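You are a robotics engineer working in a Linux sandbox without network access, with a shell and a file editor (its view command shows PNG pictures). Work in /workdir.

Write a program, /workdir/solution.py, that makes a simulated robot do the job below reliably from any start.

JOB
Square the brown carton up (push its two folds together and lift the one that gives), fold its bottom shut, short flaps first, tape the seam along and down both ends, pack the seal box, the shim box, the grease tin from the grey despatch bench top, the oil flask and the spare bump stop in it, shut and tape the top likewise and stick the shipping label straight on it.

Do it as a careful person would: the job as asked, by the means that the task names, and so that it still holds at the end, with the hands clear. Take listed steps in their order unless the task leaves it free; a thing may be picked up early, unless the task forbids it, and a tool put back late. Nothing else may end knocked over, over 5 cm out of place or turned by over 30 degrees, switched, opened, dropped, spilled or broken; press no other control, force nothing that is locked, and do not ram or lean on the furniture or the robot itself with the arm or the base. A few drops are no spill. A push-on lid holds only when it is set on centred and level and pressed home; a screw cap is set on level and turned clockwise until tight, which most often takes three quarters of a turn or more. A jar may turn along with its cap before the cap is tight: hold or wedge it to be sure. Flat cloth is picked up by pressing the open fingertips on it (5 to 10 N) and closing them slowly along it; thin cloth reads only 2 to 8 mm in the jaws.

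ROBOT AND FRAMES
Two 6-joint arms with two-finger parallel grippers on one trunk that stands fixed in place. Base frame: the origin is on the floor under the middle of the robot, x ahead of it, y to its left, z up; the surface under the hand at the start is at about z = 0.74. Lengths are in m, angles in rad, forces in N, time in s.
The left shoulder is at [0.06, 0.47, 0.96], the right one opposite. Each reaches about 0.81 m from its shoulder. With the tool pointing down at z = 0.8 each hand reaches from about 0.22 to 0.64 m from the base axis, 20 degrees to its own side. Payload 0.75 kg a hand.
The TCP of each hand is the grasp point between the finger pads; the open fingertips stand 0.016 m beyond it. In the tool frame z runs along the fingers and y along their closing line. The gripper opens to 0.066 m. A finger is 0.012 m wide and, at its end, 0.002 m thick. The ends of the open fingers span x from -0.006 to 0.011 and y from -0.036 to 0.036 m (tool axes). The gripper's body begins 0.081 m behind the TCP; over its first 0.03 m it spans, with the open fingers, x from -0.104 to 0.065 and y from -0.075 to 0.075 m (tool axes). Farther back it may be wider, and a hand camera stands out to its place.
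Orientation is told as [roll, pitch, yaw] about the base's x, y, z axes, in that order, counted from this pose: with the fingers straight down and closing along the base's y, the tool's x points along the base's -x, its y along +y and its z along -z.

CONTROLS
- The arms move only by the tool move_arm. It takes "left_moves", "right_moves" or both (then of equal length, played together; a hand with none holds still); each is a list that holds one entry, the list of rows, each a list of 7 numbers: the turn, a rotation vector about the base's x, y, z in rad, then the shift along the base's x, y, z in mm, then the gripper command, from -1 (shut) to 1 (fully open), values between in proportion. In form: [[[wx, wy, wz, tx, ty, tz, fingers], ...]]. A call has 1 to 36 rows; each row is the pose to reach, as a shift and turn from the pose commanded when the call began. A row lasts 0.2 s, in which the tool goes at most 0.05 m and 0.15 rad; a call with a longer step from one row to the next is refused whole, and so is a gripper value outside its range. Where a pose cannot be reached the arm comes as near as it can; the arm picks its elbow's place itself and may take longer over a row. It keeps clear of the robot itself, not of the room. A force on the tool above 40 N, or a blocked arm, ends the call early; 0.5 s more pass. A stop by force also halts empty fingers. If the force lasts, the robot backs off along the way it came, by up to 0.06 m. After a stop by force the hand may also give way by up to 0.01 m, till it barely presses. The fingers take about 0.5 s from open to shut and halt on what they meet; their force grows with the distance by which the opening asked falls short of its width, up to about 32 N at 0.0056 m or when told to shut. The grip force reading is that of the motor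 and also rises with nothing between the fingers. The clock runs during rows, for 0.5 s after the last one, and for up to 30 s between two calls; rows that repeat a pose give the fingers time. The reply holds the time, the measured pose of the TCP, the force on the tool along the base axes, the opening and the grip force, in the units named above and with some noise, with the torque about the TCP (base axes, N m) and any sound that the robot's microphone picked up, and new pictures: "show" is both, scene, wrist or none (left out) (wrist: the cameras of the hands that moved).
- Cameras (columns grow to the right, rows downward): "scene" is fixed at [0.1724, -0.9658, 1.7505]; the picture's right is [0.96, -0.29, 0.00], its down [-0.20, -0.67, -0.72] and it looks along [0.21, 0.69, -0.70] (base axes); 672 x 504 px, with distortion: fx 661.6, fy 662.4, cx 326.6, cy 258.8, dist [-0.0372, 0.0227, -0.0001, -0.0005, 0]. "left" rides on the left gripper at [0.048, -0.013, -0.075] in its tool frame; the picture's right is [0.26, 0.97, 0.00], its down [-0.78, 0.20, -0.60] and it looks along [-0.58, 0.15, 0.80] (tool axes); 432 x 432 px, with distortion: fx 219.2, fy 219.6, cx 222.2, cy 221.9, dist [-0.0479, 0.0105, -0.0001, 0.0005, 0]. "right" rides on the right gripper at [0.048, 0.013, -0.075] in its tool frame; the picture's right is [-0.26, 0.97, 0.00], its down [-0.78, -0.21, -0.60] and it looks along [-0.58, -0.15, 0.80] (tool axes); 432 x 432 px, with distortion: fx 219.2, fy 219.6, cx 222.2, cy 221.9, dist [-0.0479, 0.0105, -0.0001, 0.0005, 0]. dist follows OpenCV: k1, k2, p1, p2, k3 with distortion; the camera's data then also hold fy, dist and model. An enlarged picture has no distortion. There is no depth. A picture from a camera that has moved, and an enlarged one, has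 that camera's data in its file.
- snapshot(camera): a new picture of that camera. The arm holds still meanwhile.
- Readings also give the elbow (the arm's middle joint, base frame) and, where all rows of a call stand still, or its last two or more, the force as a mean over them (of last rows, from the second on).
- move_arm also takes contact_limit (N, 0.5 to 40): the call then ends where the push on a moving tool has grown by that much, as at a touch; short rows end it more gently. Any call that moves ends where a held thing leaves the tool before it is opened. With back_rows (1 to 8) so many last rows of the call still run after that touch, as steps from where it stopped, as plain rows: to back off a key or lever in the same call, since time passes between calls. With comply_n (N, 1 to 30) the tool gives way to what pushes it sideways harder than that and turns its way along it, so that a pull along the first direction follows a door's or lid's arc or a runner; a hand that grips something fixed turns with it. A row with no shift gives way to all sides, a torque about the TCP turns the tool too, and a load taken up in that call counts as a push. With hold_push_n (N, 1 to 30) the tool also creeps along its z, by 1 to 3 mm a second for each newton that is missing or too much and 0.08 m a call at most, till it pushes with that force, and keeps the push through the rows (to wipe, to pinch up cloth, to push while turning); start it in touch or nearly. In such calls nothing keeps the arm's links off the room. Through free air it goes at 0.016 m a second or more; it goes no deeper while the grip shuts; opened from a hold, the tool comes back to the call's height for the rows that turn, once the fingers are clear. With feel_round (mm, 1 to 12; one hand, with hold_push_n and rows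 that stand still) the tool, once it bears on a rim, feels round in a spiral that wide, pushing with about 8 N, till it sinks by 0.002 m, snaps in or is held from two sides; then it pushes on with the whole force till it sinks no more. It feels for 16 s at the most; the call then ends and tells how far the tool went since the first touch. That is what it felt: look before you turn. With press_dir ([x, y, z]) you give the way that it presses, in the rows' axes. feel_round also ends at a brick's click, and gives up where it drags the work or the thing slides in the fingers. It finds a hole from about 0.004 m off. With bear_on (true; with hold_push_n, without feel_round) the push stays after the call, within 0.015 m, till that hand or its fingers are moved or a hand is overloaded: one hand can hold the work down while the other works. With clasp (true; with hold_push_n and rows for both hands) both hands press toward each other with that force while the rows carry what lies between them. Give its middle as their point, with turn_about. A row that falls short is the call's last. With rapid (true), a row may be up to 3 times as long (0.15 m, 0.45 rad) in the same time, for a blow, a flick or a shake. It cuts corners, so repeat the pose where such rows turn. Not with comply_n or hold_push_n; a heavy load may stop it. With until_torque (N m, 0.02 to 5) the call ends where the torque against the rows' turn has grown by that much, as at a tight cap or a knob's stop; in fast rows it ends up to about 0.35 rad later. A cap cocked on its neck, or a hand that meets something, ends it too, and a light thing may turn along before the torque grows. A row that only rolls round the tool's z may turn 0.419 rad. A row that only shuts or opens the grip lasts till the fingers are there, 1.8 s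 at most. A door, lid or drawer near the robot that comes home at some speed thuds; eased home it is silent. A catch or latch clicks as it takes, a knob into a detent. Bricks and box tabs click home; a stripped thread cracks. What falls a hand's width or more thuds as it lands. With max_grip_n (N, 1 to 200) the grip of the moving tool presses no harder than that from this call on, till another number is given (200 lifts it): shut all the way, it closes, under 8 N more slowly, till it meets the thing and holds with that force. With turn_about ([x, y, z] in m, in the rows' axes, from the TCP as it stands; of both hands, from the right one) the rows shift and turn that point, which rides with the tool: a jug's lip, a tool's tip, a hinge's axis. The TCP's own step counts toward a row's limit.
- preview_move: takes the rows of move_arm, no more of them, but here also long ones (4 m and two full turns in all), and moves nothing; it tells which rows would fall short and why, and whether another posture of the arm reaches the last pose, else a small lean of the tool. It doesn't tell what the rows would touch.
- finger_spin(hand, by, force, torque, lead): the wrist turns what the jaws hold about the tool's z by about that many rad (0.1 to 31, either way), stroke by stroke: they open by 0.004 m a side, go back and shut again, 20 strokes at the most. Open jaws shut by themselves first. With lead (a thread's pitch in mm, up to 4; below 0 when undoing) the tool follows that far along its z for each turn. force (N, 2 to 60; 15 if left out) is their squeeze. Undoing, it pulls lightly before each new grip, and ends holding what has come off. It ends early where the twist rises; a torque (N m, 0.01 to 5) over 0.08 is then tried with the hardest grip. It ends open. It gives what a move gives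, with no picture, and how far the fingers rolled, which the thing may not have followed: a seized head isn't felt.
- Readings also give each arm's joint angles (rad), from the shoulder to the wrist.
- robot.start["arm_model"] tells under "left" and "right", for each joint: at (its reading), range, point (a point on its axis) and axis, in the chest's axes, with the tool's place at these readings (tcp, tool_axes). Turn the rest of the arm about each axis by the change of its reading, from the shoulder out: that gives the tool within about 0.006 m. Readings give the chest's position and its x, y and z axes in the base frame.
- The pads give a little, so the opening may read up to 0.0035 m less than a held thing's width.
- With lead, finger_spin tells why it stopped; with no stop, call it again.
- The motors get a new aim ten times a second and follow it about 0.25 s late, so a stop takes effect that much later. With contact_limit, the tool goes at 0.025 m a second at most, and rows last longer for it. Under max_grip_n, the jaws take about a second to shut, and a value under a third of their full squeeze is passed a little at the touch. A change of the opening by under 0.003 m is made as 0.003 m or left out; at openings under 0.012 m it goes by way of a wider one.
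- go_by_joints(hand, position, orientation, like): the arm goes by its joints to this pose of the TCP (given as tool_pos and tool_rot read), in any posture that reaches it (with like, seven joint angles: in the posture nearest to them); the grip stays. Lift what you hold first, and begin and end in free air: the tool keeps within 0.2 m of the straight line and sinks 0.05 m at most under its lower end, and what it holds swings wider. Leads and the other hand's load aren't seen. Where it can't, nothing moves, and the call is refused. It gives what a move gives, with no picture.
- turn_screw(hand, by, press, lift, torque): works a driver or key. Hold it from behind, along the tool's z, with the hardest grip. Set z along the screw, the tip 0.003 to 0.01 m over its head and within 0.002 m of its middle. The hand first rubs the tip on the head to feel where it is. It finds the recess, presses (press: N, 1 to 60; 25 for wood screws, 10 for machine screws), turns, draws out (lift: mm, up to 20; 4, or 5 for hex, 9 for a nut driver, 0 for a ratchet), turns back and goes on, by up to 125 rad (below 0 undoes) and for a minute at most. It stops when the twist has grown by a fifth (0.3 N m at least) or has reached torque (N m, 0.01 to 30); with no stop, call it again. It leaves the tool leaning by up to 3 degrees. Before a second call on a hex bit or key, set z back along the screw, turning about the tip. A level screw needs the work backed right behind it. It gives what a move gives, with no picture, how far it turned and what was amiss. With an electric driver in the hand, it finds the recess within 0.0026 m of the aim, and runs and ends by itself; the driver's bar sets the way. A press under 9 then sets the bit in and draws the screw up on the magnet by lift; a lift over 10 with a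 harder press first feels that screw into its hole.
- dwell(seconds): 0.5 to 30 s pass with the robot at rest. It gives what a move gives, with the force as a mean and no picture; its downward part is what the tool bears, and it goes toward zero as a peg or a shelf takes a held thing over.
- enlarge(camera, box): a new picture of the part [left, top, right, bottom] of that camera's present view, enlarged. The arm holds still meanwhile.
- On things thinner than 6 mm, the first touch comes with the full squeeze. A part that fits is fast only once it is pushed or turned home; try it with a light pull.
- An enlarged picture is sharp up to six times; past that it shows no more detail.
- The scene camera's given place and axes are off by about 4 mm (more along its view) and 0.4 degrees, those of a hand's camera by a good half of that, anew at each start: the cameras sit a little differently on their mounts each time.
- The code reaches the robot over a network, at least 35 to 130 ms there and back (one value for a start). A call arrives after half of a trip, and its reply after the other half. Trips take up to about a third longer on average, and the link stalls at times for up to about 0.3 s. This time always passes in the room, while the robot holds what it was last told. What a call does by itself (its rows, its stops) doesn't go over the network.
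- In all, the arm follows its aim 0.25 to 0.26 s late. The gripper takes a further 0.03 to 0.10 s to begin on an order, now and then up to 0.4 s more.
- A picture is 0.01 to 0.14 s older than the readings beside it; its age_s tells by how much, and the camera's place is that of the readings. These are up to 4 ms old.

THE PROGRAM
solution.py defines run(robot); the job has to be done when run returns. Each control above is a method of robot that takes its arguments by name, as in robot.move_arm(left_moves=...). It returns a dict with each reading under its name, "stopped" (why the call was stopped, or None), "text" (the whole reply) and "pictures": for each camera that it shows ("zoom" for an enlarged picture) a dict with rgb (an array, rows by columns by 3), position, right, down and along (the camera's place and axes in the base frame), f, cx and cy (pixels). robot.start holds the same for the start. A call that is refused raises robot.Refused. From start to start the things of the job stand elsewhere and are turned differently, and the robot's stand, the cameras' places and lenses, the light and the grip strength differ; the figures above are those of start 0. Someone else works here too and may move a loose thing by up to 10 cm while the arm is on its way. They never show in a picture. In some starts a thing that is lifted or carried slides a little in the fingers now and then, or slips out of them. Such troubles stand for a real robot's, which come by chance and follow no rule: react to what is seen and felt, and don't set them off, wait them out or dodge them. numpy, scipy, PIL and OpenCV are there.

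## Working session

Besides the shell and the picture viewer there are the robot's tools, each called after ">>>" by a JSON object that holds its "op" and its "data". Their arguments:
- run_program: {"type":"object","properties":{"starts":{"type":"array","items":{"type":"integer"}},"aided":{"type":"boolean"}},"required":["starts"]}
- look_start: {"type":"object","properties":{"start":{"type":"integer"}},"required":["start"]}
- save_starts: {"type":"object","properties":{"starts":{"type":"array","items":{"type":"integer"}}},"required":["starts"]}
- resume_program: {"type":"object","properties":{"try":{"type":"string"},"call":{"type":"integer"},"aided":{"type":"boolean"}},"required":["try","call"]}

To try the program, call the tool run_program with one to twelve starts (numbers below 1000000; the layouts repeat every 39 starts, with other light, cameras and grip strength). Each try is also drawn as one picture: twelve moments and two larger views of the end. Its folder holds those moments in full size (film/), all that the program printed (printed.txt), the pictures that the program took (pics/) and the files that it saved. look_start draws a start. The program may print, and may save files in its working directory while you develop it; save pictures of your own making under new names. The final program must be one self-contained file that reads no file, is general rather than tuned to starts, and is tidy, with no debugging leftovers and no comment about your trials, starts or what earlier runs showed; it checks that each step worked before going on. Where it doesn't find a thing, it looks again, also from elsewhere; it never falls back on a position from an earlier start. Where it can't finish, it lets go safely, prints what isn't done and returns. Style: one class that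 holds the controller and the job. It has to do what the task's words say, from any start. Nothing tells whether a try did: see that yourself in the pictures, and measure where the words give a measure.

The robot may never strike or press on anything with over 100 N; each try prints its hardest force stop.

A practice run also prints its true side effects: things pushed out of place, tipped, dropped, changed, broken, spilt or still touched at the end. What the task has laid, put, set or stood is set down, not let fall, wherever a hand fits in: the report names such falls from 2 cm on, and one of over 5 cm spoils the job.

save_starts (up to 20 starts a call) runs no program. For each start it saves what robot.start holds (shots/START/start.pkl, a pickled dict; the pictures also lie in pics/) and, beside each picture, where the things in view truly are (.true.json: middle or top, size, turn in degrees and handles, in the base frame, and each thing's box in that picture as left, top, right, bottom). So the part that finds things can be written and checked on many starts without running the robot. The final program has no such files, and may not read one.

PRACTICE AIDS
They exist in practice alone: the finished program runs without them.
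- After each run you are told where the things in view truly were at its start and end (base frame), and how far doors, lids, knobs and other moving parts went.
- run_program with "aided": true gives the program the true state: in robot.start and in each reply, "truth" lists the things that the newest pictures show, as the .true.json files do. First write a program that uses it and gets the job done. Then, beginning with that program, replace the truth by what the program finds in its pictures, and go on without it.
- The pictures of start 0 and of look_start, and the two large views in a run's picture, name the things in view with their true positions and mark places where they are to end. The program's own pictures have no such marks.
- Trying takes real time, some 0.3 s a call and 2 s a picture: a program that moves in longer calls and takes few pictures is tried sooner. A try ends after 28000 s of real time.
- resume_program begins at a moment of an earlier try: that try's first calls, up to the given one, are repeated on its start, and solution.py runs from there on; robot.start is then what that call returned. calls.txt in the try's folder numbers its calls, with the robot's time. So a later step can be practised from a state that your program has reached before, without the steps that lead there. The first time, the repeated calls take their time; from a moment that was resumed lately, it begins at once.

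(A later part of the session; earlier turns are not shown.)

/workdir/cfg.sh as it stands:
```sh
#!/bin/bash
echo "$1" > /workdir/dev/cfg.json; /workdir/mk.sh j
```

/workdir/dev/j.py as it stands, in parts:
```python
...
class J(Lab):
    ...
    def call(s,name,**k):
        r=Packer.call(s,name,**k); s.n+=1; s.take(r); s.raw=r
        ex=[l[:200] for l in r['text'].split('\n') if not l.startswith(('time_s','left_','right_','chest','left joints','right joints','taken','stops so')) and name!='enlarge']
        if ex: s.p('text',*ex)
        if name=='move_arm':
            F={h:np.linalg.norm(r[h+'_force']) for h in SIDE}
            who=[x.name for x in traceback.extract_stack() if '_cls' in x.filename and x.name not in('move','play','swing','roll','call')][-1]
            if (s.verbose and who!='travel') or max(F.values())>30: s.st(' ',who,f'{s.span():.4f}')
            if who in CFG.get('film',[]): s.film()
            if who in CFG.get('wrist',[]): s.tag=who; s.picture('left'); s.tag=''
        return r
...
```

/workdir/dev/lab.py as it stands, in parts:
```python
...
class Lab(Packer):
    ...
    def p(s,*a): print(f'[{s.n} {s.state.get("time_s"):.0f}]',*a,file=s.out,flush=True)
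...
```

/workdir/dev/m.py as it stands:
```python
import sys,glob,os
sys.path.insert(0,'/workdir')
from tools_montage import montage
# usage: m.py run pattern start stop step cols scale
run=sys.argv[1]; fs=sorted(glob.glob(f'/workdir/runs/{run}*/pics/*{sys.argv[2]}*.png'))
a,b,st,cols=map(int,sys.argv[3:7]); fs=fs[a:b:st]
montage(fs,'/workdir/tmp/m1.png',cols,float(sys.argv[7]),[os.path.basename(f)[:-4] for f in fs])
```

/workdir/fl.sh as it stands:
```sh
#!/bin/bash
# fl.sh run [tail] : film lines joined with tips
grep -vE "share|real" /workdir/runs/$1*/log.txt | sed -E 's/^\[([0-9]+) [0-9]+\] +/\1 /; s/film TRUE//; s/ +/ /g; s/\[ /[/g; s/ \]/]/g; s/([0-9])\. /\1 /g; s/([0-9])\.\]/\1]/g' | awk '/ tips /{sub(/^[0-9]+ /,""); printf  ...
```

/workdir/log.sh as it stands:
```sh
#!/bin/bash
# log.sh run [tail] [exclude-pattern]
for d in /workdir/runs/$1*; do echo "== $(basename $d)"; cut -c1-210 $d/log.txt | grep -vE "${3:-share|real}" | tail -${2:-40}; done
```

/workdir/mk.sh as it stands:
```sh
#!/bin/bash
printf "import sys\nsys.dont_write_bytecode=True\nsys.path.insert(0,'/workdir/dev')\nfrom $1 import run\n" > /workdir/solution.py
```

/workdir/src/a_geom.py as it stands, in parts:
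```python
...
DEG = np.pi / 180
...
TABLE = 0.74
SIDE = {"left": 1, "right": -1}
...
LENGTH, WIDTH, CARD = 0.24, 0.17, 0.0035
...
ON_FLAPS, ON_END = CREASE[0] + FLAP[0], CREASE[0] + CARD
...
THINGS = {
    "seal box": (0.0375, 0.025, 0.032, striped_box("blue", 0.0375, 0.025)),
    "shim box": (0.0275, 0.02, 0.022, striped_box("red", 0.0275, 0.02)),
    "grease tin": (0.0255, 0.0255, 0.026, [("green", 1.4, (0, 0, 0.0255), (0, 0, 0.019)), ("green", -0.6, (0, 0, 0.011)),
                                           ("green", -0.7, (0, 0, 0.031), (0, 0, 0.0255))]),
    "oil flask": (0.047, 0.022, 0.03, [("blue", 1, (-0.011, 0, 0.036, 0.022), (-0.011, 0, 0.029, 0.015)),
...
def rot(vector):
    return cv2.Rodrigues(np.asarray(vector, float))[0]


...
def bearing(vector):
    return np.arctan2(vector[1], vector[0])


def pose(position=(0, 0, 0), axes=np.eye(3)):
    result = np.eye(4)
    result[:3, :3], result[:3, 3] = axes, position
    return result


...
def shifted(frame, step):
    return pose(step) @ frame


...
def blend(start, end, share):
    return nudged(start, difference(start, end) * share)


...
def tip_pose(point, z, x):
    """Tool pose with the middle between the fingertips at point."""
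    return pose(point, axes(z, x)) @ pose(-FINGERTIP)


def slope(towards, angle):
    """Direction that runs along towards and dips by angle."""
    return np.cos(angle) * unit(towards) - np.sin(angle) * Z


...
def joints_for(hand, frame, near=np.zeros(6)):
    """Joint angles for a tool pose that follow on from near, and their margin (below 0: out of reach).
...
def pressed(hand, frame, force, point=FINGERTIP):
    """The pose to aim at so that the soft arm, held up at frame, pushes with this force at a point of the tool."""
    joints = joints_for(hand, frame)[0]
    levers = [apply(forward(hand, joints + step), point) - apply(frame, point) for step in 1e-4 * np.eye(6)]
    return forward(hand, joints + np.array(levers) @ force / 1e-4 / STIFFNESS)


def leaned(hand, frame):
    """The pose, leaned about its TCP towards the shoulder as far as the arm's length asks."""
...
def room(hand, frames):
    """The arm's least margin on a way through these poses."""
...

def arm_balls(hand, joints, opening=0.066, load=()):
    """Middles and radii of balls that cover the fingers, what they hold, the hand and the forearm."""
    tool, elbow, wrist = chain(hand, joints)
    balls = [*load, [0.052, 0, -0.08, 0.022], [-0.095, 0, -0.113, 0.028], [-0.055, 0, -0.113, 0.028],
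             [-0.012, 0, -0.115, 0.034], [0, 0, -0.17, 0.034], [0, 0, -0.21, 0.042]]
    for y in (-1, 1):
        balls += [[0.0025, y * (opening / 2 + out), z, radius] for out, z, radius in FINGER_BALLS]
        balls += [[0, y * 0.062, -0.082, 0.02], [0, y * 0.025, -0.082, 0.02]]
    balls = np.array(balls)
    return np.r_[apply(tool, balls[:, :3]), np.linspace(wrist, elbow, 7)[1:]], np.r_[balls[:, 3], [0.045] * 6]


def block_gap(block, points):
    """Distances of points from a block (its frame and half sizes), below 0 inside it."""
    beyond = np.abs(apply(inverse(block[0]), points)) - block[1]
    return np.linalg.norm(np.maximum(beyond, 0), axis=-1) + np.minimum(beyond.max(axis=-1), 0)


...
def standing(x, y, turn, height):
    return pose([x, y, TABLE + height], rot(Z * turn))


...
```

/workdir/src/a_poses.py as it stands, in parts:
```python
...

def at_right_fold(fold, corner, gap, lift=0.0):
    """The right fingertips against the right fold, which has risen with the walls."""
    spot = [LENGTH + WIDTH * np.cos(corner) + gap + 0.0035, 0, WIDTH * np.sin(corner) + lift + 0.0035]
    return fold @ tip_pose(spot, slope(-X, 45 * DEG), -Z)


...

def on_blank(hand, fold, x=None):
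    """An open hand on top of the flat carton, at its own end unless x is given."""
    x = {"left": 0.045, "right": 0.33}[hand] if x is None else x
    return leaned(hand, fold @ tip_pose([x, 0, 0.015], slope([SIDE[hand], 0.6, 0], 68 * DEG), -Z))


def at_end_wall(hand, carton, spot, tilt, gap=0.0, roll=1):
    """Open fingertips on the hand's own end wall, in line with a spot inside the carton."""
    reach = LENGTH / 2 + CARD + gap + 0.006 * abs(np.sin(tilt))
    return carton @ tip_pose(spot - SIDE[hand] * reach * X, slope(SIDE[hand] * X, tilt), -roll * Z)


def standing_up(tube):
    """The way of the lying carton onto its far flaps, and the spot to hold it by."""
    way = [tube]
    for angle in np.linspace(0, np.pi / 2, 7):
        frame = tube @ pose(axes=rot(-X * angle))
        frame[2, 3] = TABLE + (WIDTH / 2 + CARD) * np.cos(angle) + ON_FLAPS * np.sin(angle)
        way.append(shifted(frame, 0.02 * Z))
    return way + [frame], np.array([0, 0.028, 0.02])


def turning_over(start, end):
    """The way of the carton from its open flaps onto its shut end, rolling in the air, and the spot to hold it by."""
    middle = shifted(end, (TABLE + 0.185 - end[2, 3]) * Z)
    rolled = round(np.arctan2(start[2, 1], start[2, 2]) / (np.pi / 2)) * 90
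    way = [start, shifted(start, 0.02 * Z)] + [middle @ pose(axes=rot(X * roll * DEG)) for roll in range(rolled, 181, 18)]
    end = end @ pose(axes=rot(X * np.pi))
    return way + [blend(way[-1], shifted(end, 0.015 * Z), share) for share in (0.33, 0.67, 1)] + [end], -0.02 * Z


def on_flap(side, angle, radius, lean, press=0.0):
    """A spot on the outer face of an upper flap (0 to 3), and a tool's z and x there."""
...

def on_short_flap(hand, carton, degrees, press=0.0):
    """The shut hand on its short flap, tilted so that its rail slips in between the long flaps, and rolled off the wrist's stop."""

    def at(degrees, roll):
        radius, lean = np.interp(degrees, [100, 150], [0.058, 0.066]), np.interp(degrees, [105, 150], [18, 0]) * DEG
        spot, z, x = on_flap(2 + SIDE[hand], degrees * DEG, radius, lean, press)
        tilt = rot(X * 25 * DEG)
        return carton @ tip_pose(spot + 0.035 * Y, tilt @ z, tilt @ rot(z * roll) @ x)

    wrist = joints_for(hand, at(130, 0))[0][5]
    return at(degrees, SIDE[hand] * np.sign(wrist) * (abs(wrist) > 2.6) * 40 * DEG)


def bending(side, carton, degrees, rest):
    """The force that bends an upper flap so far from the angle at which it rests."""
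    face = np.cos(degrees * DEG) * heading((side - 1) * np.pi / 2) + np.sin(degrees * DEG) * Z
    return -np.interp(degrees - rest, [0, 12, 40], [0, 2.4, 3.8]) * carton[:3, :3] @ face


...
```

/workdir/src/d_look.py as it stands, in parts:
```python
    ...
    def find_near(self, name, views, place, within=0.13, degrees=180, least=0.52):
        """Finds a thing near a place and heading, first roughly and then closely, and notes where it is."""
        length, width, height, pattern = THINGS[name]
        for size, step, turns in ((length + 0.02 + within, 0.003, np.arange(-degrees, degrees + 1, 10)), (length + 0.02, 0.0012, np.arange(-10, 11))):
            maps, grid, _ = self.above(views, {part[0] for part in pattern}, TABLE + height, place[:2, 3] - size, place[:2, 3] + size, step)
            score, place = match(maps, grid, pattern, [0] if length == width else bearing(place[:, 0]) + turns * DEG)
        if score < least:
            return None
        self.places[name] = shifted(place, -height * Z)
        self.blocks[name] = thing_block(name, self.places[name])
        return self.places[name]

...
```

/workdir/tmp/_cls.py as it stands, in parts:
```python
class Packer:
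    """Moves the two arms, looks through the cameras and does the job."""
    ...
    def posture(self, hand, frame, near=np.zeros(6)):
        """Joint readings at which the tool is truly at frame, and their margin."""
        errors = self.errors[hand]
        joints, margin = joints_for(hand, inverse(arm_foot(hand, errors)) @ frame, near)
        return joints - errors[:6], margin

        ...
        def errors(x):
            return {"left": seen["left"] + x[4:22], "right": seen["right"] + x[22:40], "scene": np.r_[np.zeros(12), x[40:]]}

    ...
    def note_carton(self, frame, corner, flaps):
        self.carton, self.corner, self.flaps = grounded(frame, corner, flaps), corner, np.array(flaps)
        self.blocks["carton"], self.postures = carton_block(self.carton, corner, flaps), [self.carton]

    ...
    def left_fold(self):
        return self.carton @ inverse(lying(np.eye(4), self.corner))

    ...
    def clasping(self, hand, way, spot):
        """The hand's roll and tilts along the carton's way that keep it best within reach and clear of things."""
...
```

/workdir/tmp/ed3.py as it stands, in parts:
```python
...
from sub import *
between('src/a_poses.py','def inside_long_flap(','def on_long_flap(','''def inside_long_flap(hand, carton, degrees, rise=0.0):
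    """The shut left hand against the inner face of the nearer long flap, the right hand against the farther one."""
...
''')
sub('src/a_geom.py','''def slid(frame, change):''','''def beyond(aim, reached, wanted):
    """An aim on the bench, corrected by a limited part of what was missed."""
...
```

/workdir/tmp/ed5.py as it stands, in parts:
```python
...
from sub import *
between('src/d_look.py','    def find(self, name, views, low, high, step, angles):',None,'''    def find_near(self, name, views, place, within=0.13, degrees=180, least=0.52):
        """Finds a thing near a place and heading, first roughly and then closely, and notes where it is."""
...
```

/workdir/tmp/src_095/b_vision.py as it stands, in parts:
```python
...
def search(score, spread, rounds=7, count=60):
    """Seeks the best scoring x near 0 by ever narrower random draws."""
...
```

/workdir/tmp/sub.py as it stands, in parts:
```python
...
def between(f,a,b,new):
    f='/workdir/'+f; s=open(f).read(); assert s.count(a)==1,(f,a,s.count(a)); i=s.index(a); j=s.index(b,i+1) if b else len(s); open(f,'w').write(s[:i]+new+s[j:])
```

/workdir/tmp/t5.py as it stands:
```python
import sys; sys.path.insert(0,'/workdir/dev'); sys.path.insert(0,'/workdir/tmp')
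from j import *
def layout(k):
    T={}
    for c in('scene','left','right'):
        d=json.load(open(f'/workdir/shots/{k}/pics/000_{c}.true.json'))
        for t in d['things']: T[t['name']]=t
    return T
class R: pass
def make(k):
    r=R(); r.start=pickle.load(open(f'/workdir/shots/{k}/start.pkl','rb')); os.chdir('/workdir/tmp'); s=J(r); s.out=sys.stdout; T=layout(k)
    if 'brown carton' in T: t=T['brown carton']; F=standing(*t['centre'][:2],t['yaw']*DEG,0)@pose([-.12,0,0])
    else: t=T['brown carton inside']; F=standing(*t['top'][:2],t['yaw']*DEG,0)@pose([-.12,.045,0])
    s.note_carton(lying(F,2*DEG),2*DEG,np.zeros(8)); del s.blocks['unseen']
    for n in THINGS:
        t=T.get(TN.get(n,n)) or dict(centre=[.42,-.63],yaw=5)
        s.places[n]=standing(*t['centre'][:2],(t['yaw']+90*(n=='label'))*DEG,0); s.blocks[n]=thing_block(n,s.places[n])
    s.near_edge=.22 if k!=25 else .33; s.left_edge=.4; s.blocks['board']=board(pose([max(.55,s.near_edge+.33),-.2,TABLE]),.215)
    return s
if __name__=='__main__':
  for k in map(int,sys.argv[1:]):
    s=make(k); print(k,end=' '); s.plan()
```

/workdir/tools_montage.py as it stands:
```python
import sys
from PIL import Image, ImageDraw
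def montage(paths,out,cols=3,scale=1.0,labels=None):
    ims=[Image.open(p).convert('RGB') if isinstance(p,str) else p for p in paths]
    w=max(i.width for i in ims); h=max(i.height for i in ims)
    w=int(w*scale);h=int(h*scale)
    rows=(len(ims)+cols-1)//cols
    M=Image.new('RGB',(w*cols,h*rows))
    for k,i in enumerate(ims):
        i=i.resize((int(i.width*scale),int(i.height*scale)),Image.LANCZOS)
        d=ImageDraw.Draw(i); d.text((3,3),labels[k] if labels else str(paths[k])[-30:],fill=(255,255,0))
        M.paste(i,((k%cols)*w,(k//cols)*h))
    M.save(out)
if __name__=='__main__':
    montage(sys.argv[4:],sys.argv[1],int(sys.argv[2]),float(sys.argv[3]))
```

View /workdir/tmp/m1.png

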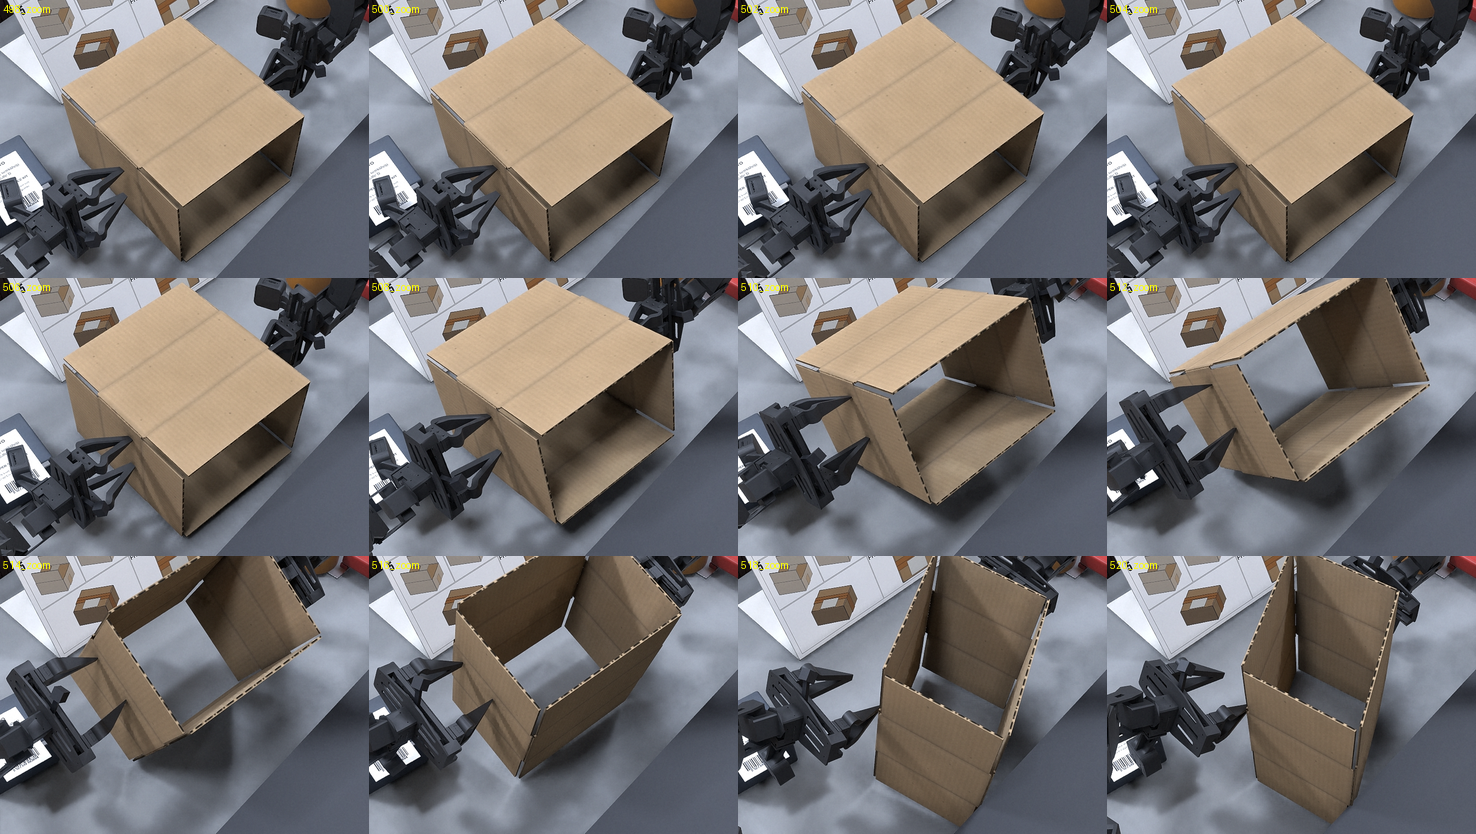

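```bash
cd /workdir/tmp; cat > ck.py <<'E'
from t5 import *
def load(run,name):
    r=R(); r.start=pickle.load(open('/workdir/shots/2/start.pkl','rb')); os.chdir('/workdir/tmp'); s=J(r,resume=(run,name)); s.out=sys.stdout
    s.state=pickle.load(open(glob.glob(f'/workdir/runs/{run}*/ck_{name}.pkl')[0],'rb'))['state']; return s
def load1(run,name):
    f=glob.glob(f'/workdir/runs/{run}/ck_{name}.pkl')[0]; r=R(); r.start=pickle.load(open('/workdir/shots/2/start.pkl','rb')); s=J.__new__(J); s.robot=r; s.views=[]; s.out=sys.stdout
    s.__dict__.update(pickle.load(open(f,'rb'))); return s
E
python3 - <<'E'
from ck import *
s=load1('100_start7','square')
way,spot=standing_up(s.carton)
for h in SIDE:
    roll,t=s.clasping(h,way,spot); print(h,roll,(np.array(t)/DEG).round(0))
    for f,tl in zip(way,t):
        P=at_end_wall(h,f,spot,tl,0,roll); q,m=joints_for(h,P); q2=joints_for(h,pressed(h,P,8*SIDE[h]*f[:3,0]))[0]; mid,r=arm_balls(h,q)
        print('  ',q.round(2),round(m,2),(q2-q).round(3),{n:round((block_gap(b,mid)-r).min()*1e3) for n,b in s.blocks.items() if (block_gap(b,mid)-r).min()<.04})
E
grep -i -E "stop|block|short|reach" ../runs/101_start7/calls.txt | tail -5; tail -32 ../runs/101_start7/calls.txt | cut -c1-200 | tail -9
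```

```text
left -1 [ 4.  4.  4.  4.  7. 10. 14. 21. 28.]
   [ 0.67  0.85  1.75  2.09  1.28 -1.11] 0.37 [ 0.06  -0.002 -0.004 -0.001  0.    -0.   ] {'bench': 34, 'carton': -5, 'label': 13}
   [ 0.67  0.79  1.77  2.08  1.26 -1.07] 0.43 [ 0.06  -0.001 -0.004 -0.001  0.    -0.   ] {'carton': -5, 'label': 25}
   [ 0.66  0.7   1.76  2.04  1.21 -0.72] 0.52 [ 0.061 -0.001 -0.004 -0.001  0.    -0.   ] {'carton': -5}
   [ 0.65  0.65  1.73  1.98  1.17 -0.37] 0.57 [ 0.062 -0.    -0.003 -0.     0.    -0.   ] {'carton': -5}
   [ 0.65  0.6   1.72  1.94  1.08 -0.04] 0.62 [ 0.064 -0.    -0.003 -0.     0.001 -0.   ] {'carton': 7}
   [0.64 0.58 1.69 1.85 1.01 0.31] 0.64 [ 0.065 -0.    -0.003  0.001  0.001 -0.   ] {'carton': 15}
   [0.64 0.6  1.62 1.73 0.99 0.66] 0.62 [ 0.066 -0.    -0.003  0.003  0.001 -0.   ] {'carton': 11, 'label': 37}
   [0.63 0.65 1.52 1.52 0.97 1.08] 0.57 [ 0.067 -0.001 -0.004  0.006  0.001 -0.   ] {'carton': -3, 'label': 28}
   [0.65 0.66 1.49 1.37 0.91 1.19] 0.56 [ 0.067 -0.001 -0.004  0.008  0.001 -0.   ] {'carton': -3, 'label': 27}
right -1 [0. 0. 0. 0. 0. 0. 0. 0. 0.]
   [ 0.02  0.68  2.42  1.73  1.56 -1.52] 0.54 [ 0.039 -0.001 -0.001  0.    -0.     0.   ] {'bench': 34, 'carton': -5}
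   [ 0.02  0.59  2.44  1.73  1.55 -1.47] 0.63 [ 0.039 -0.    -0.001  0.    -0.    -0.   ] {'carton': -5}
   [ 0.01  0.45  2.45  1.72  1.54 -1.07] 0.66 [ 0.04  -0.    -0.001  0.    -0.    -0.   ] {'carton': -5}
   [ 0.01  0.36  2.43  1.71  1.52 -0.7 ] 0.68 [ 0.042 -0.    -0.001  0.    -0.     0.   ] {'carton': -5}
   [ 0.    0.32  2.4   1.7   1.51 -0.37] 0.69 [ 0.043 -0.    -0.001  0.    -0.     0.   ] {'carton': 6}
   [-0.    0.34  2.37  1.7   1.51 -0.09] 0.69 [ 0.044 -0.    -0.001  0.    -0.    -0.   ] {'carton': 13}
   [-0.    0.39  2.34  1.69  1.52  0.14] 0.68 [ 0.046 -0.    -0.001 -0.    -0.     0.   ] {'carton': 10}
   [-0.01  0.49  2.31  1.69  1.53  0.34] 0.67 [ 0.047 -0.    -0.001 -0.    -0.    -0.   ] {'carton': -5}
   [-0.01  0.56  2.3   1.7   1.53  0.28] 0.66 [ 0.047 -0.    -0.001 -0.    -0.    -0.   ] {'bench': 30, 'carton': -5}
463 737.5 s enlarge
464 738.6 s move_arm
465 738.7 s enlarge
466 740.0 s move_arm
467 740.0 s enlarge
468 741.2 s move_arm
469 741.2 s enlarge
470 743.0 s move_arm
471 743.1 s enlarge
```

```bash
cd /workdir; cat > dev/p4.py <<'E'
_mv=J.move
def move(s,**k):
    who=[x.name for x in traceback.extract_stack() if '_cls' in x.filename and x.name not in('roll','move')][-1]
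    P={h:np.reshape(k[h],(-1,4,4)) for h in SIDE if h in k}
    if who!='carry' or len(P['left'])<3: return Packer.move(s,**k)
    Packer.move(s,**{**k,**{h:p[:6] for h,p in P.items()}})
    for sh in np.linspace(0,1,7)[1:]: Packer.move(s,**{**k,**{h:blend(p[5],p[6],sh) for h,p in P.items()}})
J.move=move
E
./cfg.sh '{"resume":["100_start7","square"],"stop":"stand","fatal":1,"film":["carry"],"patch":"p4","verbose":["stand"],"r":0.2}'; sed -i "s/x.name not in('move','play','swing','roll','call')/x.name not in('move','play','swing','roll','call','<lambda>')/" dev/j.py
```

```text
(no output)
```

>>> {"op": "resume_program", "data": {"try": "100_start7", "call": 444, "aided": true}}

```text
start 7: the program ran to its end; ended at 744 s after 27 calls; force stops 0; side effects: w carton is still touched; w carton right is still touched; w carton back is still touched; picture: runs/102_start7/film.png
truly, at the start (base frame, m): brown carton middle [0.444, -0.126, 0.742], turned -92.0 degrees; seal box middle [0.276, 0.214, 0.756], turned -94.0 degrees; brown carton inside top [0.399, -0.125, 0.828], turned -92.0 degrees; shim box middle [0.239, 0.03, 0.751], turned -119.0 degrees; grease tin middle [0.24, -0.174, 0.753], turned 69.0 degrees; oil flask middle [0.383, 0.125, 0.755], turned 79.0 degrees; spare bump stop middle [0.251, -0.049, 0.76], turned -81.0 degrees; shipping label middle [0.516, 0.103, 0.815], turned -103.0 degrees; brown carton back wall middle [0.439, -0.296, 0.752], turned to 178.0 degrees (shut 90.0, open 0.0); brown carton back bottom flap middle [0.346, -0.293, 0.752], turned to 0.0 degrees (shut 90.0, open 0.0); brown carton back top flap middle [0.533, -0.298, 0.752], turned to 0.0 degrees (shut 90.0, open 0.0); brown carton front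 bottom flap middle [0.35, -0.123, 0.742], turned to 0.0 degrees (shut 90.0, open 0.0); brown carton left wall middle [0.445, -0.091, 0.749], turned to 2.0 degrees (shut 90.0, open 0.0); label feeder middle [0.541, 0.098, 0.777], turned -103.0 degrees; brown carton left bottom flap middle [0.355, -0.088, 0.749], turned to 0.0 degrees (shut 90.0, open 0.0); brown carton front top flap middle [0.538, -0.129, 0.742], turned to 0.0 degrees (shut 90.0, open 0.0)
truly, at the end (base frame, m): brown carton middle [0.233, -0.149, 0.876], turned -61.0 degrees; seal box middle [0.371, 0.297, 0.756], turned -169.0 degrees; brown carton inside top [0.309, -0.107, 0.921], turned -61.0 degrees; shim box middle [0.239, 0.134, 0.751], turned -146.0 degrees; grease tin middle [0.623, 0.311, 0.753], turned 131.0 degrees; spare bump stop middle [0.276, 0.298, 0.76], turned 96.0 degrees; shipping label middle [0.516, 0.103, 0.815], turned -103.0 degrees; brown carton right wall middle [0.377, -0.238, 0.876], turned to 72.6 degrees (shut 90.0, open 0.0); brown carton right bottom flap middle [0.376, -0.238, 0.966], turned to 0.4 degrees (shut 90.0, open 0.0); brown carton back wall middle [0.403, -0.113, 0.876], turned to 107.4 degrees (shut 90.0, open 0.0); brown carton back bottom flap middle [0.403, -0.113, 0.97], turned to -0.0 degrees (shut 90.0, open 0.0); brown carton right top flap middle [0.376, -0.238, 0.787], turned to 0.3 degrees (shut 90.0, open 0.0); brown carton left wall middle [0.26, -0.024, 0.876], turned to 72.6 degrees (shut 90.0, open 0.0); brown carton back top flap middle [0.403, -0.113, 0.783], turned to 0.4 degrees (shut 90.0, open 0.0); brown carton left bottom flap middle [0.26, -0.024, 0.966], turned to -0.2 degrees (shut 90.0, open 0.0); brown carton left top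 flap middle [0.26, -0.025, 0.787], turned to 0.6 degrees (shut 90.0, open 0.0)
truly, parts that move: brown carton back wall turns from 90 (shut) to 0 (open) degrees: 178 at the start, 87 to 178 on the way, 107.4 at the end; brown carton back bottom flap turns from 90 (shut) to 0 (open) degrees: 0 at the start, 0 to 0 on the way, -0 at the end; brown carton back top flap turns from 90 (shut) to 0 (open) degrees: 0 at the start, 0 to 0.4 on the way, 0.4 at the end; brown carton front bottom flap turns from 90 (shut) to 0 (open) degrees: 0 at the start, 0 to 0.5 on the way, 0.5 at the end; brown carton left wall turns from 90 (shut) to 0 (open) degrees: 2 at the start, 2 to 93 on the way, 72.6 at the end; brown carton left bottom flap turns from 90 (shut) to 0 (open) degrees: 0 at the start, -0.3 to 0 on the way, -0.2 at the end; brown carton front top flap turns from 90 (shut) to 0 (open) degrees: 0 at the start, 0 to 0 on the way, 0 at the end; brown carton right bottom flap turns from 90 (shut) to 0 (open) degrees: 0.4 at the start, 0.4 to 0.4 on the way, 0.4 at the end
```

```bash
cd /workdir; ./fl.sh 102 22 230; python3 dev/m.py 102 zoom 5 13 1 4 0.55
```

```text
452 carry 0.2483 L [0.374 0.01 0.855] e[27 17 -4] F[-4 17 6] o0.0660 R [0.336 -0.268 0.855] e[8 -11 -1] F[0 -14 0] o0.0000
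453 [0.374 -0.135 0.829] -97.6 z [-0.99 0.13 -0] th90 b[? 0 -0 -0] t[? 0 0 1] tips [-127 26 21] [121 27 22]
454 carry 0.2482 L [0.374 0.009 0.855] e[27 19 -4] F[1 10 3] o0.0660 R [0.336 -0.268 0.855] e[7 -11 -1] F[-2 -7 0] o0.0000
455 [0.374 -0.135 0.829] -97.7 z [-0.99 0.13 -0] th90 b[? 0 -0 -0] t[? 0 0 1] tips [-127 26 21] [121 27 22]
456 carry 0.2496 L [0.411 0.005 0.939] e[28 23 -5] F[-7 18 2] o0.0660 R [0.374 -0.274 0.938] e[6 -15 -1] F[-8 -9 3] o0.0000
457 [0.37 -0.135 0.912] -97.7 z [-0.26 0.05 0.97] th89 b[? 0 -0 -0] t[? 0 ? 1] tips [-128 28 21] [122 27 20]
458 carry 0.2494 L [0.411 0.005 0.936] e[27 23 -4] F[-7 18 2] o0.0660 R [0.374 -0.274 0.934] e[6 -15 -1] F[-7 -8 4] o0.0000
459 [0.37 -0.135 0.909] -97.7 z [-0.22 0.04 0.97] th89 b[? 0 -0 -0] t[? 0 ? 1] tips [-128 28 21] [122 28 20]
460 carry 0.2498 L [0.411 0.005 0.932] e[26 23 -5] F[-8 15 1] o0.0660 R [0.374 -0.275 0.93] e[5 -16 -1] F[-7 -8 4] o0.0000
461 [0.368 -0.135 0.906] -97.7 z [-0.18 0.04 0.98] th89 b[? 0 -0 -0] t[? 0 ? 1] tips [-128 28 22] [122 28 20]
462 carry 0.2497 L [0.411 0.004 0.928] e[25 23 -5] F[-8 16 3] o0.0660 R [0.375 -0.275 0.927] e[6 -16 1] F[-7 -9 3] o0.0000
463 [0.368 -0.136 0.903] -97.3 z [-0.13 0.04 0.99] th88 b[? 0 -0 -0] t[? 0 ? 1] tips [-128 28 22] [122 28 20]
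464 carry 0.2243 L [0.392 -0.011 0.926] e[5 8 -3] F[-8 7 2] o0.0660 R [0.371 -0.267 0.922] e[0 -8 0] F[-6 1 4] o0.0000
465 [0.314 -0.128 0.883] -61.2 z [-0.08 -0.04 1] th75 b[? 0 -0 -0] t[? 0 0 ?] tips [-53 117 30] [136 -4 42]
466 carry 0.2196 L [0.394 -0.014 0.923] e[6 6 -2] F[-9 7 3] o0.0660 R [0.37 -0.264 0.919] e[-2 -5 1] F[-6 -1 4] o0.0000
467 [0.316 -0.128 0.881] -60.8 z [-0.06 -0.03 1] th74 b[? 0 -0 -0] t[? 0 0 ?] tips [-50 116 32] [132 -8 41]
468 carry 0.2160 L [0.395 -0.015 0.92] e[7 5 -2] F[-8 8 2] o0.0660 R [0.372 -0.262 0.915] e[-1 -2 1] F[-6 -1 4] o0.0000
469 [0.317 -0.129 0.88] -60.6 z [-0.04 -0.02 1] th74 b[? 0 -0 -0] t[? 0 0 ?] tips [-49 116 31] [129 -6 38]
470 carry 0.1979 L [0.403 -0.025 0.904] e[14 -5 -0] F[-6 10 4] o0.0658 R [0.377 -0.253 0.897] e[4 6 3] F[-4 -5 7] o0.0000
471 [0.318 -0.131 0.876] -61.2 z [-0 0 1] th73 b[? 0 -0 -0] t[? 0 0 ?] tips [-40 116 23] [122 2 23]
471 RECOVER the carton is not between the hands ['attempt', 'stand_up', 'carry', 'check']
471 L [0.403 -0.025 0.904] e[14 -5 -0] F[-6 10 4] o0.0658 R [0.377 -0.253 0.897] e[4 6 3] F[-4 -5 7] o0.0000
```

View /workdir/tmp/m1.png

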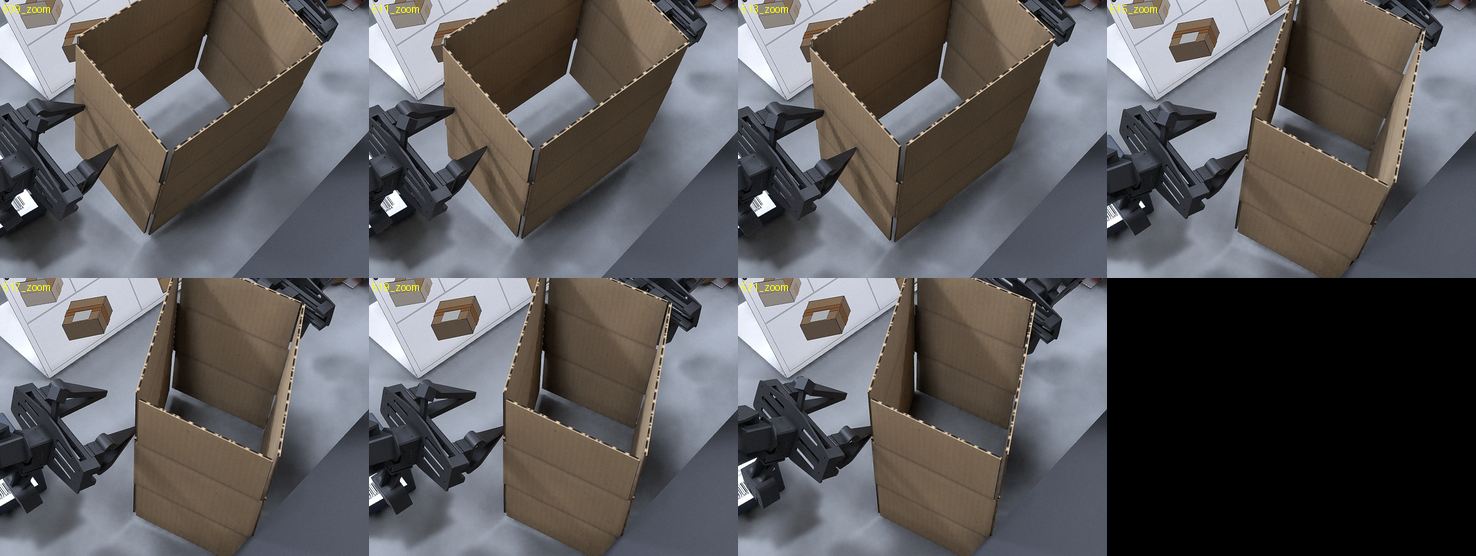

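```bash
cd /workdir/tmp; cat >> ck.py <<'E'
import re
def surveys():
    seen={}
    for f in sorted(glob.glob('/workdir/runs/*/ck_survey.pkl')):
        if int(f.split('/')[-2][:3])>=85: seen[int(re.search(r'start(\d+)',f).group(1))%39]=f.split('/')[-2]
    return {k:load1(seen[k],'survey') for k in sorted(seen)}
def limits(s,work,place,top=3):
    got=[]; 
    g=work.__globals__; old=g['sweep']
    def sw(poses,points):
        for i,(h,f) in enumerate(poses):
            q,m=joints_for(h,f); mid,r=arm_balls(h,q); got.append((m/7,f'{i}{h[0]}:joint{np.argmin(np.r_[q-JOINT_LOW,JOINT_HIGH-q])%6+1}'))
            for n in ("label","tape gun","board","stand"): got.append(((block_gap(s.blocks[n],mid)-r).min(),f'{i}{h[0]}:{n}'))
        pts=np.reshape(points,(-1,3))
        for n in ("label","tape gun","board","stand"): got.append(((block_gap(s.blocks[n],pts)-.005).min(),f'carton:{n}'))
        return old(poses,points)
    g['sweep']=sw; work(place); g['sweep']=old
    return ' '.join(f'{n} {v*1e3:.0f}' for v,n in sorted(got)[:top] if v<.02)
E
python3 - <<'E'
from ck import *
f=lambda P:f'({P[0,3]:.2f},{P[1,3]:.2f},{bearing(P[:,0])/DEG:.0f})'
for k,s in surveys().items():
    print(k,'gun',f(s.places['tape gun']),'label',f(s.places['label']),'blank',f(s.left_fold()),'board',f(s.blocks['board'][0]@pose([-.15,0,-.165])),'edge',round(s.near_edge,2))
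    for w,p in ((squaring,s.fold_place),(taping,s.work_place),(packing,s.pack_place)):
        l=limits(s,w,p,7)
        if l: print('     ',w.__name__,f(p),l)
E
```

```text
1 gun (0.50,-0.55,6) label (0.62,0.14,-180) blank (0.47,0.00,-90) board (0.73,-0.22,-1) edge 0.28
      packing (0.39,-0.03,-75) 3l:joint2 20
2 gun (0.49,-0.64,14) label (0.62,0.12,-176) blank (0.45,-0.03,-82) board (0.67,-0.20,-3) edge 0.23
3 gun (0.52,-0.58,-6) label (0.67,0.11,160) blank (0.37,-0.09,-70) board (0.68,-0.24,9) edge 0.28
      packing (0.39,-0.03,-75) 3l:joint2 20
4 gun (0.40,-0.70,4) label (0.52,-0.01,-180) blank (0.43,-0.19,-101) board (0.63,-0.37,-1) edge 0.19
      squaring (0.37,-0.06,-98) carton:label -37 7l:joint2 -27 0l:label -17 carton:stand -9 1l:label -5 18l:label 17 2l:label 20
      taping (0.35,-0.12,-38) carton:label 2 carton:stand 14 21l:joint2 20
      packing (0.33,-0.07,-83) carton:label 15 3l:joint2 16
7 gun (0.41,-0.63,-3) label (0.52,0.10,167) blank (0.45,-0.00,-92) board (0.62,-0.30,-5) edge 0.2
      squaring (0.37,-0.02,-98) 18l:label -11 0l:label -10 carton:stand -9 3r:tape gun -8 carton:label 2 16l:label 4 20l:label 11
      packing (0.33,-0.05,-83) carton:label 17
9 gun (0.38,-0.63,0) label (0.51,0.17,-8) blank (0.29,-0.07,-63) board (0.63,-0.36,5) edge 0.21
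      squaring (0.35,-0.00,-90) 3r:tape gun 18 10l:label 19
      taping (0.39,-0.06,-38) 24r:joint2 15 3l:joint5 20
10 gun (0.37,-0.60,22) label (0.47,0.01,-165) blank (0.31,-0.12,-80) board (0.57,-0.40,-1) edge 0.18
      squaring (0.35,-0.06,-98) 3r:tape gun -36 0l:label -33 carton:label -30 carton:stand -29 1l:label -28 7l:joint2 -16 2l:label 6
      taping (0.35,-0.14,-38) 21l:joint2 -1 carton:label -0 13l:joint2 11 carton:stand 14
      packing (0.33,-0.09,-69) carton:label -11 14l:joint6 -4 7l:label 3 9l:label 7 14l:stand 8 3l:joint2 11 1l:label 13
12 gun (0.46,-0.49,4) label (0.56,0.24,18) blank (0.44,0.07,-109) board (0.57,-0.08,-3) edge 0.2
      squaring (0.39,0.10,-98) 3r:tape gun -8 carton:label 2 carton:stand 11 10l:label 15
13 gun (0.37,-0.56,22) label (0.52,0.12,-169) blank (0.37,-0.05,-85) board (0.63,-0.19,-5) edge 0.2
      squaring (0.37,0.02,-98) 18l:label -18 carton:label -18 0l:label -17 carton:stand -9 1l:label -3 3r:tape gun -2 16l:label 4
      taping (0.39,-0.06,-38) 24r:joint2 15 3l:joint5 20
25 gun (0.56,-0.62,27) label (0.67,0.16,-169) blank (0.51,-0.05,-84) board (0.78,-0.27,9) edge 0.33
      taping (0.43,-0.06,-38) 21l:joint2 -3 23r:joint3 3 8l:joint2 18 24r:joint2 19
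```

```bash
cd /workdir/tmp; python3 - <<'E'
from ck import *
s=load1('100_start1','spare')
s.note_carton(standing(.382,-.022,-75*DEG,ON_END),np.pi/2,np.r_[OPEN,SHUT])
np.set_printoptions(precision=2)
for begin in (0,):
  for h in SIDE:
    q=np.zeros(6)
    for d,p in [(0,-.025),(0,-.012)]+[(d,0) for d in (0,14,28,60,90,120,140,158)]:
        P=on_short_flap(h,s.carton,d,p); Q=pressed(h,P,bending(2+SIDE[h],s.carton,d,begin)); q,m=s.posture(h,Q,q); print(h,d,q,round(m,2),joints_for(h,P)[0][5].round(2))
print(s.errors['left'][:6])
E
```

```text
left 0 [ 0.93  0.17  1.97 -0.51  0.61  2.42] 0.4 2.34
left 0 [ 0.95  0.2   1.92 -0.51  0.63  3.84] -0.69 -2.53
left 0 [ 0.96  0.23  1.88 -0.51  0.65  3.84] -0.7 -2.52
left 14 [ 0.98  0.27  1.81 -0.5   0.67  3.84] -0.7 -2.52
left 28 [ 1.    0.32  1.76 -0.5   0.68  3.85] -0.7 -2.52
left 60 [ 1.01  0.43  1.67 -0.52  0.68  3.88] -0.74 -2.48
left 90 [ 1.01  0.51  1.65 -0.55  0.64  3.94] -0.79 -2.43
left 120 [ 1.02  0.6   1.57 -0.57  0.74  3.97] -0.82 -2.4
left 140 [ 1.03  0.69  1.47 -0.56  0.9   3.97] -0.83 -2.4
left 158 [ 1.03  0.71  1.48 -0.57  0.94  3.99] -0.84 -2.38
right 0 [0.58 0.27 1.81 0.32 0.57 1.57] 0.38 1.6
right 0 [0.61 0.28 1.79 0.29 0.57 1.62] 0.38 1.65
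right 0 [0.64 0.29 1.77 0.27 0.57 1.66] 0.38 1.7
right 14 [0.7  0.31 1.75 0.24 0.57 1.72] 0.38 1.76
right 28 [0.73 0.33 1.73 0.21 0.57 1.77] 0.38 1.81
right 60 [0.78 0.41 1.7  0.17 0.52 1.85] 0.33 1.89
right 90 [0.78 0.47 1.7  0.16 0.45 1.87] 0.26 1.91
right 120 [ 0.81  0.54  1.68 -0.09  0.46  2.13] 0.27 2.18
right 140 [ 0.84  0.59  1.64 -0.35  0.54  2.4 ] 0.35 2.45
right 158 [ 0.84  0.62  1.64 -0.45  0.57  2.49] 0.38 2.54
[-0.   -0.   -0.    0.03 -0.01 -0.09]
```

```bash
cd /workdir; cat tmp/t23.py; ./log.sh 100_start4 400 'find|share|real|set_down' | awk '$1>="[284" && $1<="[530"' | grep -E "tape|sight|heard|RECOVER|locate" | cut -c1-150 | head -50; python3 tmp/t23.py 100_start4 tape
```

```text
import sys; sys.path.insert(0,'/workdir/dev')
from j import *
s=Replay(sys.argv[1]+'_start*')
V=[v for v in s.saved if v['tag'] in sys.argv[2].split(',')][int(sys.argv[3]) if len(sys.argv)>3 else 0:]
sheet([cv2.resize(rgb_of(s.get(v)),(400,400)) for v in V],4)
[298 486] locate [ 0.343 -0.123] -38 err [-3. -2.  0.  0.] moved [-7. -3.  0.] th 88/88 [-1 87 -2 87] [ 0 92 -1 93 -1  0  1  1]
[323 536] sight 0.68 [  1.   -3.2   7.7  -0.4 -18.4  -0.5] err (array([-1., -8., -0.]), array([-0., -0.,  2.]))
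[326 542] text heard: rip
[327 544] text heard: rip
[330 547] text heard: rip
[332 552] text heard: rip, rip
[336 568] text heard: rip, rip, rip, rip, rip
[341 577] text heard: snap
[356 613] locate [ 0.348 -0.125] -34 err [-2.  1.  0. -1.] moved [ 5. -2.  3.] th 88/88 [90 90 90 90] [90 90 90 90  1  0  1  1]
[363 622] tape [1. 1. 0.]
[363 622] RECOVER the tape does not cover the seam and both ends ['attempt', 'seal']
[371 633] locate [ 0.348 -0.126] -34 err [-2.  1.  1. -1.] moved [ 0. -0.  0.] th 88/88 [91 87 89 86] [90 90 90 90  1  0  1  1]
[378 642] tape [1. 1. 0.]
[404 688] sight 0.58 [  0.1  -2.5  -1.9  -0.2 -11.9  -0.5] err (array([-2., -5., -0.]), array([ 0., -0.,  1.]))
[408 696] text heard: rip, rip
[412 701] text heard: rip
[413 704] text heard: rip, rip
[414 706] text heard: rip
[417 720] text heard: rip, rip, rip, rip, rip
[421 728] text heard: snap
[436 763] locate [ 0.349 -0.132] -34 err [-3. -0.  0. -0.] moved [ 2. -7.  1.] th 88/88 [90 90 90 90] [90 90 90 90  0  0  1  1]
[443 772] tape [1. 1. 0.]
[443 772] RECOVER the tape does not cover the seam and both ends ['attempt', 'seal']
[451 783] locate [ 0.349 -0.132] -34 err [-3. -0.  1. -0.] moved [ 0. -0.  0.] th 88/88 [93 94 89 87] [90 90 90 90  0  0  1  1]
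[458 792] tape [1. 1. 0.]
[484 838] sight 0.59 [ -5.   -2.8   2.6  -0.2 -14.9  -0.5] err (array([-2., -5.,  0.]), array([ 0., -0., -0.]))
[487 844] text heard: rip
[488 846] text heard: rip
[492 851] text heard: rip
[493 855] text heard: rip, rip
[497 871] text heard: rip, rip, rip, rip, rip
[501 877] text heard: rip, rip
[502 879] text heard: snap
[517 915] locate [ 0.352 -0.135] -34 err [-3.  0.  0. -1.] moved [ 2. -3. -0.] th 88/88 [90 90 90 90] [90 90 90 90  1  0  1  1]
[524 924] tape [1. 1. 1.]Traceback (most recent call last):
  File "/workdir/tmp/t23.py", line 3, in <module>
    s=Replay(sys.argv[1]+'_start*')
  File "/workdir/dev/lab.py", line 53, in __init__
    s.dir=glob.glob(f'/workdir/runs/{run}')[0]; d=pickle.load(open(s.dir+'/views.pkl','rb')); s.saved=d.pop('views'); s.__dict__.update(d); s.n=0; s.out=sys.stdout; s.truth={}; s.true_flaps=np.zeros(8)
          ~~~~~~~~~~~~~~~~~~~~~~~~~~~~~~~~~^^^
IndexError: list index out of range
```

View /workdir/tmp/m1.png

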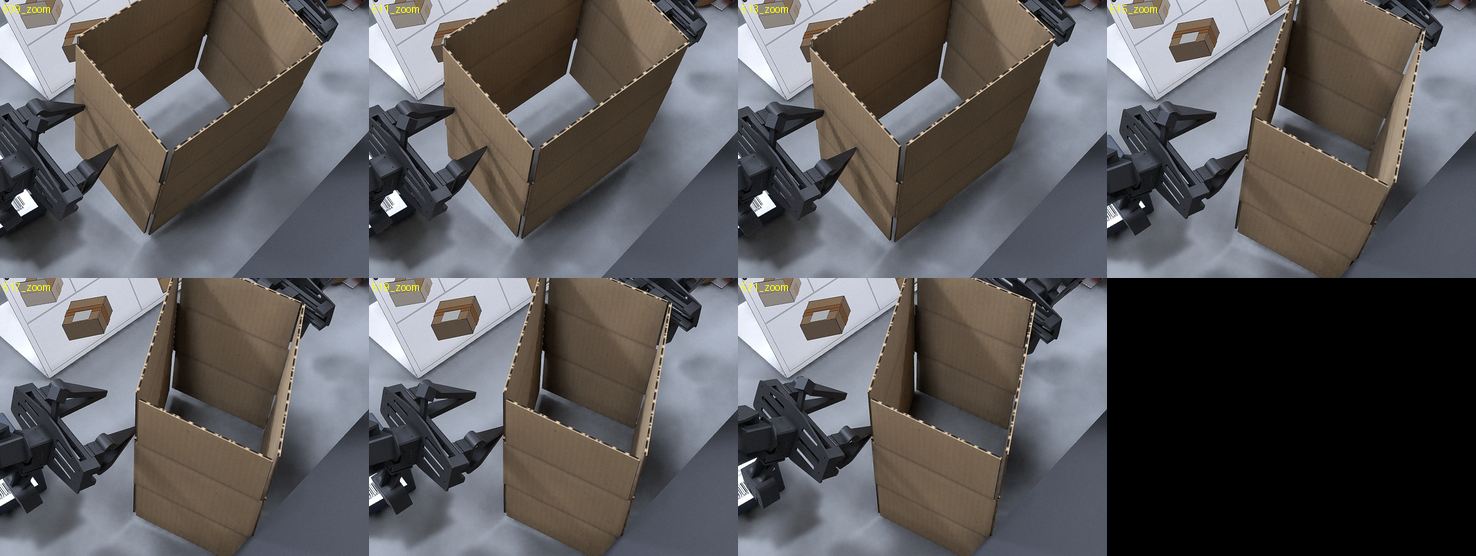

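```bash
cd /workdir; cp -r src tmp/src_100; sed -i "s/sys.argv\[1\]+'_start\*'/sys.argv[1]+'*'/" tmp/t23.py; cat > tmp/e1.py <<'E'
import sys; sys.path.insert(0,'tmp'); from sub import *
# label heading
sub('src/d_look.py','''        length, width, height, pattern = THINGS[name]
        for size''','''        length, width, height, pattern = THINGS[name]
        degrees = min(degrees, 60) if name == "label" else degrees
        for size''')
# easiest way
sub('src/a_geom.py','''def arm_balls(''','''def easiest(hand, way, choices):
    """The first of the choices for which the arm has room on way(choice), else the one with the most room."""
    return max(choices, key=lambda choice: min(room(hand, way(choice)), 0.25))


def arm_balls(''')
between('src/a_poses.py','def on_blank(','def at_end_wall(','''def on_blank(hand, folds, x):
    """The way of an open hand that rides on the flat carton, x from its left fold."""

    def way(across):
        return [leaned(hand, fold @ tip_pose([x, 0, 0.015], slope([SIDE[hand], across, 0], 68 * DEG), -Z)) for fold in folds]

    return way(easiest(hand, way, (0.6, 0, -0.6, -1.5)))


''')
between('src/a_poses.py','def standing_up(','def turning_over(','''def standing_up(tube, place):
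    """The way of the lying carton through the air on to its far flaps at a place, and the spot to hold it by."""
    way, start = [tube], tube @ pose(axes=rot(-X * np.pi / 2))
    for angle in np.linspace(0, np.pi / 2, 7):
        frame = blend(start, place, angle / (np.pi / 2)) @ pose(axes=rot(X * (np.pi / 2 - angle)))
        frame[2, 3] = TABLE + (WIDTH / 2 + CARD) * np.cos(angle) + ON_FLAPS * np.sin(angle)
        way.append(shifted(frame, 0.02 * Z))
    return way + [frame], np.array([0, 0.028, 0.02])


''')
between('src/a_poses.py','def on_short_flap(','def bending(','''def on_short_flap(hand, carton, angles, press=0.0):
    """The shut hand's way on its short flap, tilted so that its rail slips in between the long flaps."""

    def way(roll, angles=(0, 90, 158), press=0.0):
        frames, tilt = [], rot(X * 25 * DEG)
        for degrees in angles:
            radius, lean = np.interp(degrees, [100, 150], [0.058, 0.066]), np.interp(degrees, [105, 150], [18, 0]) * DEG
            spot, z, x = on_flap(2 + SIDE[hand], degrees * DEG, radius, lean, press)
            frames.append(carton @ tip_pose(spot + 0.035 * Y, tilt @ z, tilt @ rot(z * roll * DEG) @ x))
        return frames

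    return way(easiest(hand, way, (0, 25, -25, 40, -40)), angles, press)


''')
sub('src/a_poses.py','''def at_right_fold(fold, corner, gap, lift=0.0):''','''def at_right_fold(fold, corner, dip, gap, lift=0.0):''')
sub('src/a_poses.py','''slope(-X, 45 * DEG), -Z)''','''slope(-X, dip), -Z)''')
E
python3 tmp/e1.py; ./cfg.sh '{"resume":["100_start4","short1"],"stop":"bottom","fatal":1,"rolls":2}'
```

```text
(no output)
```

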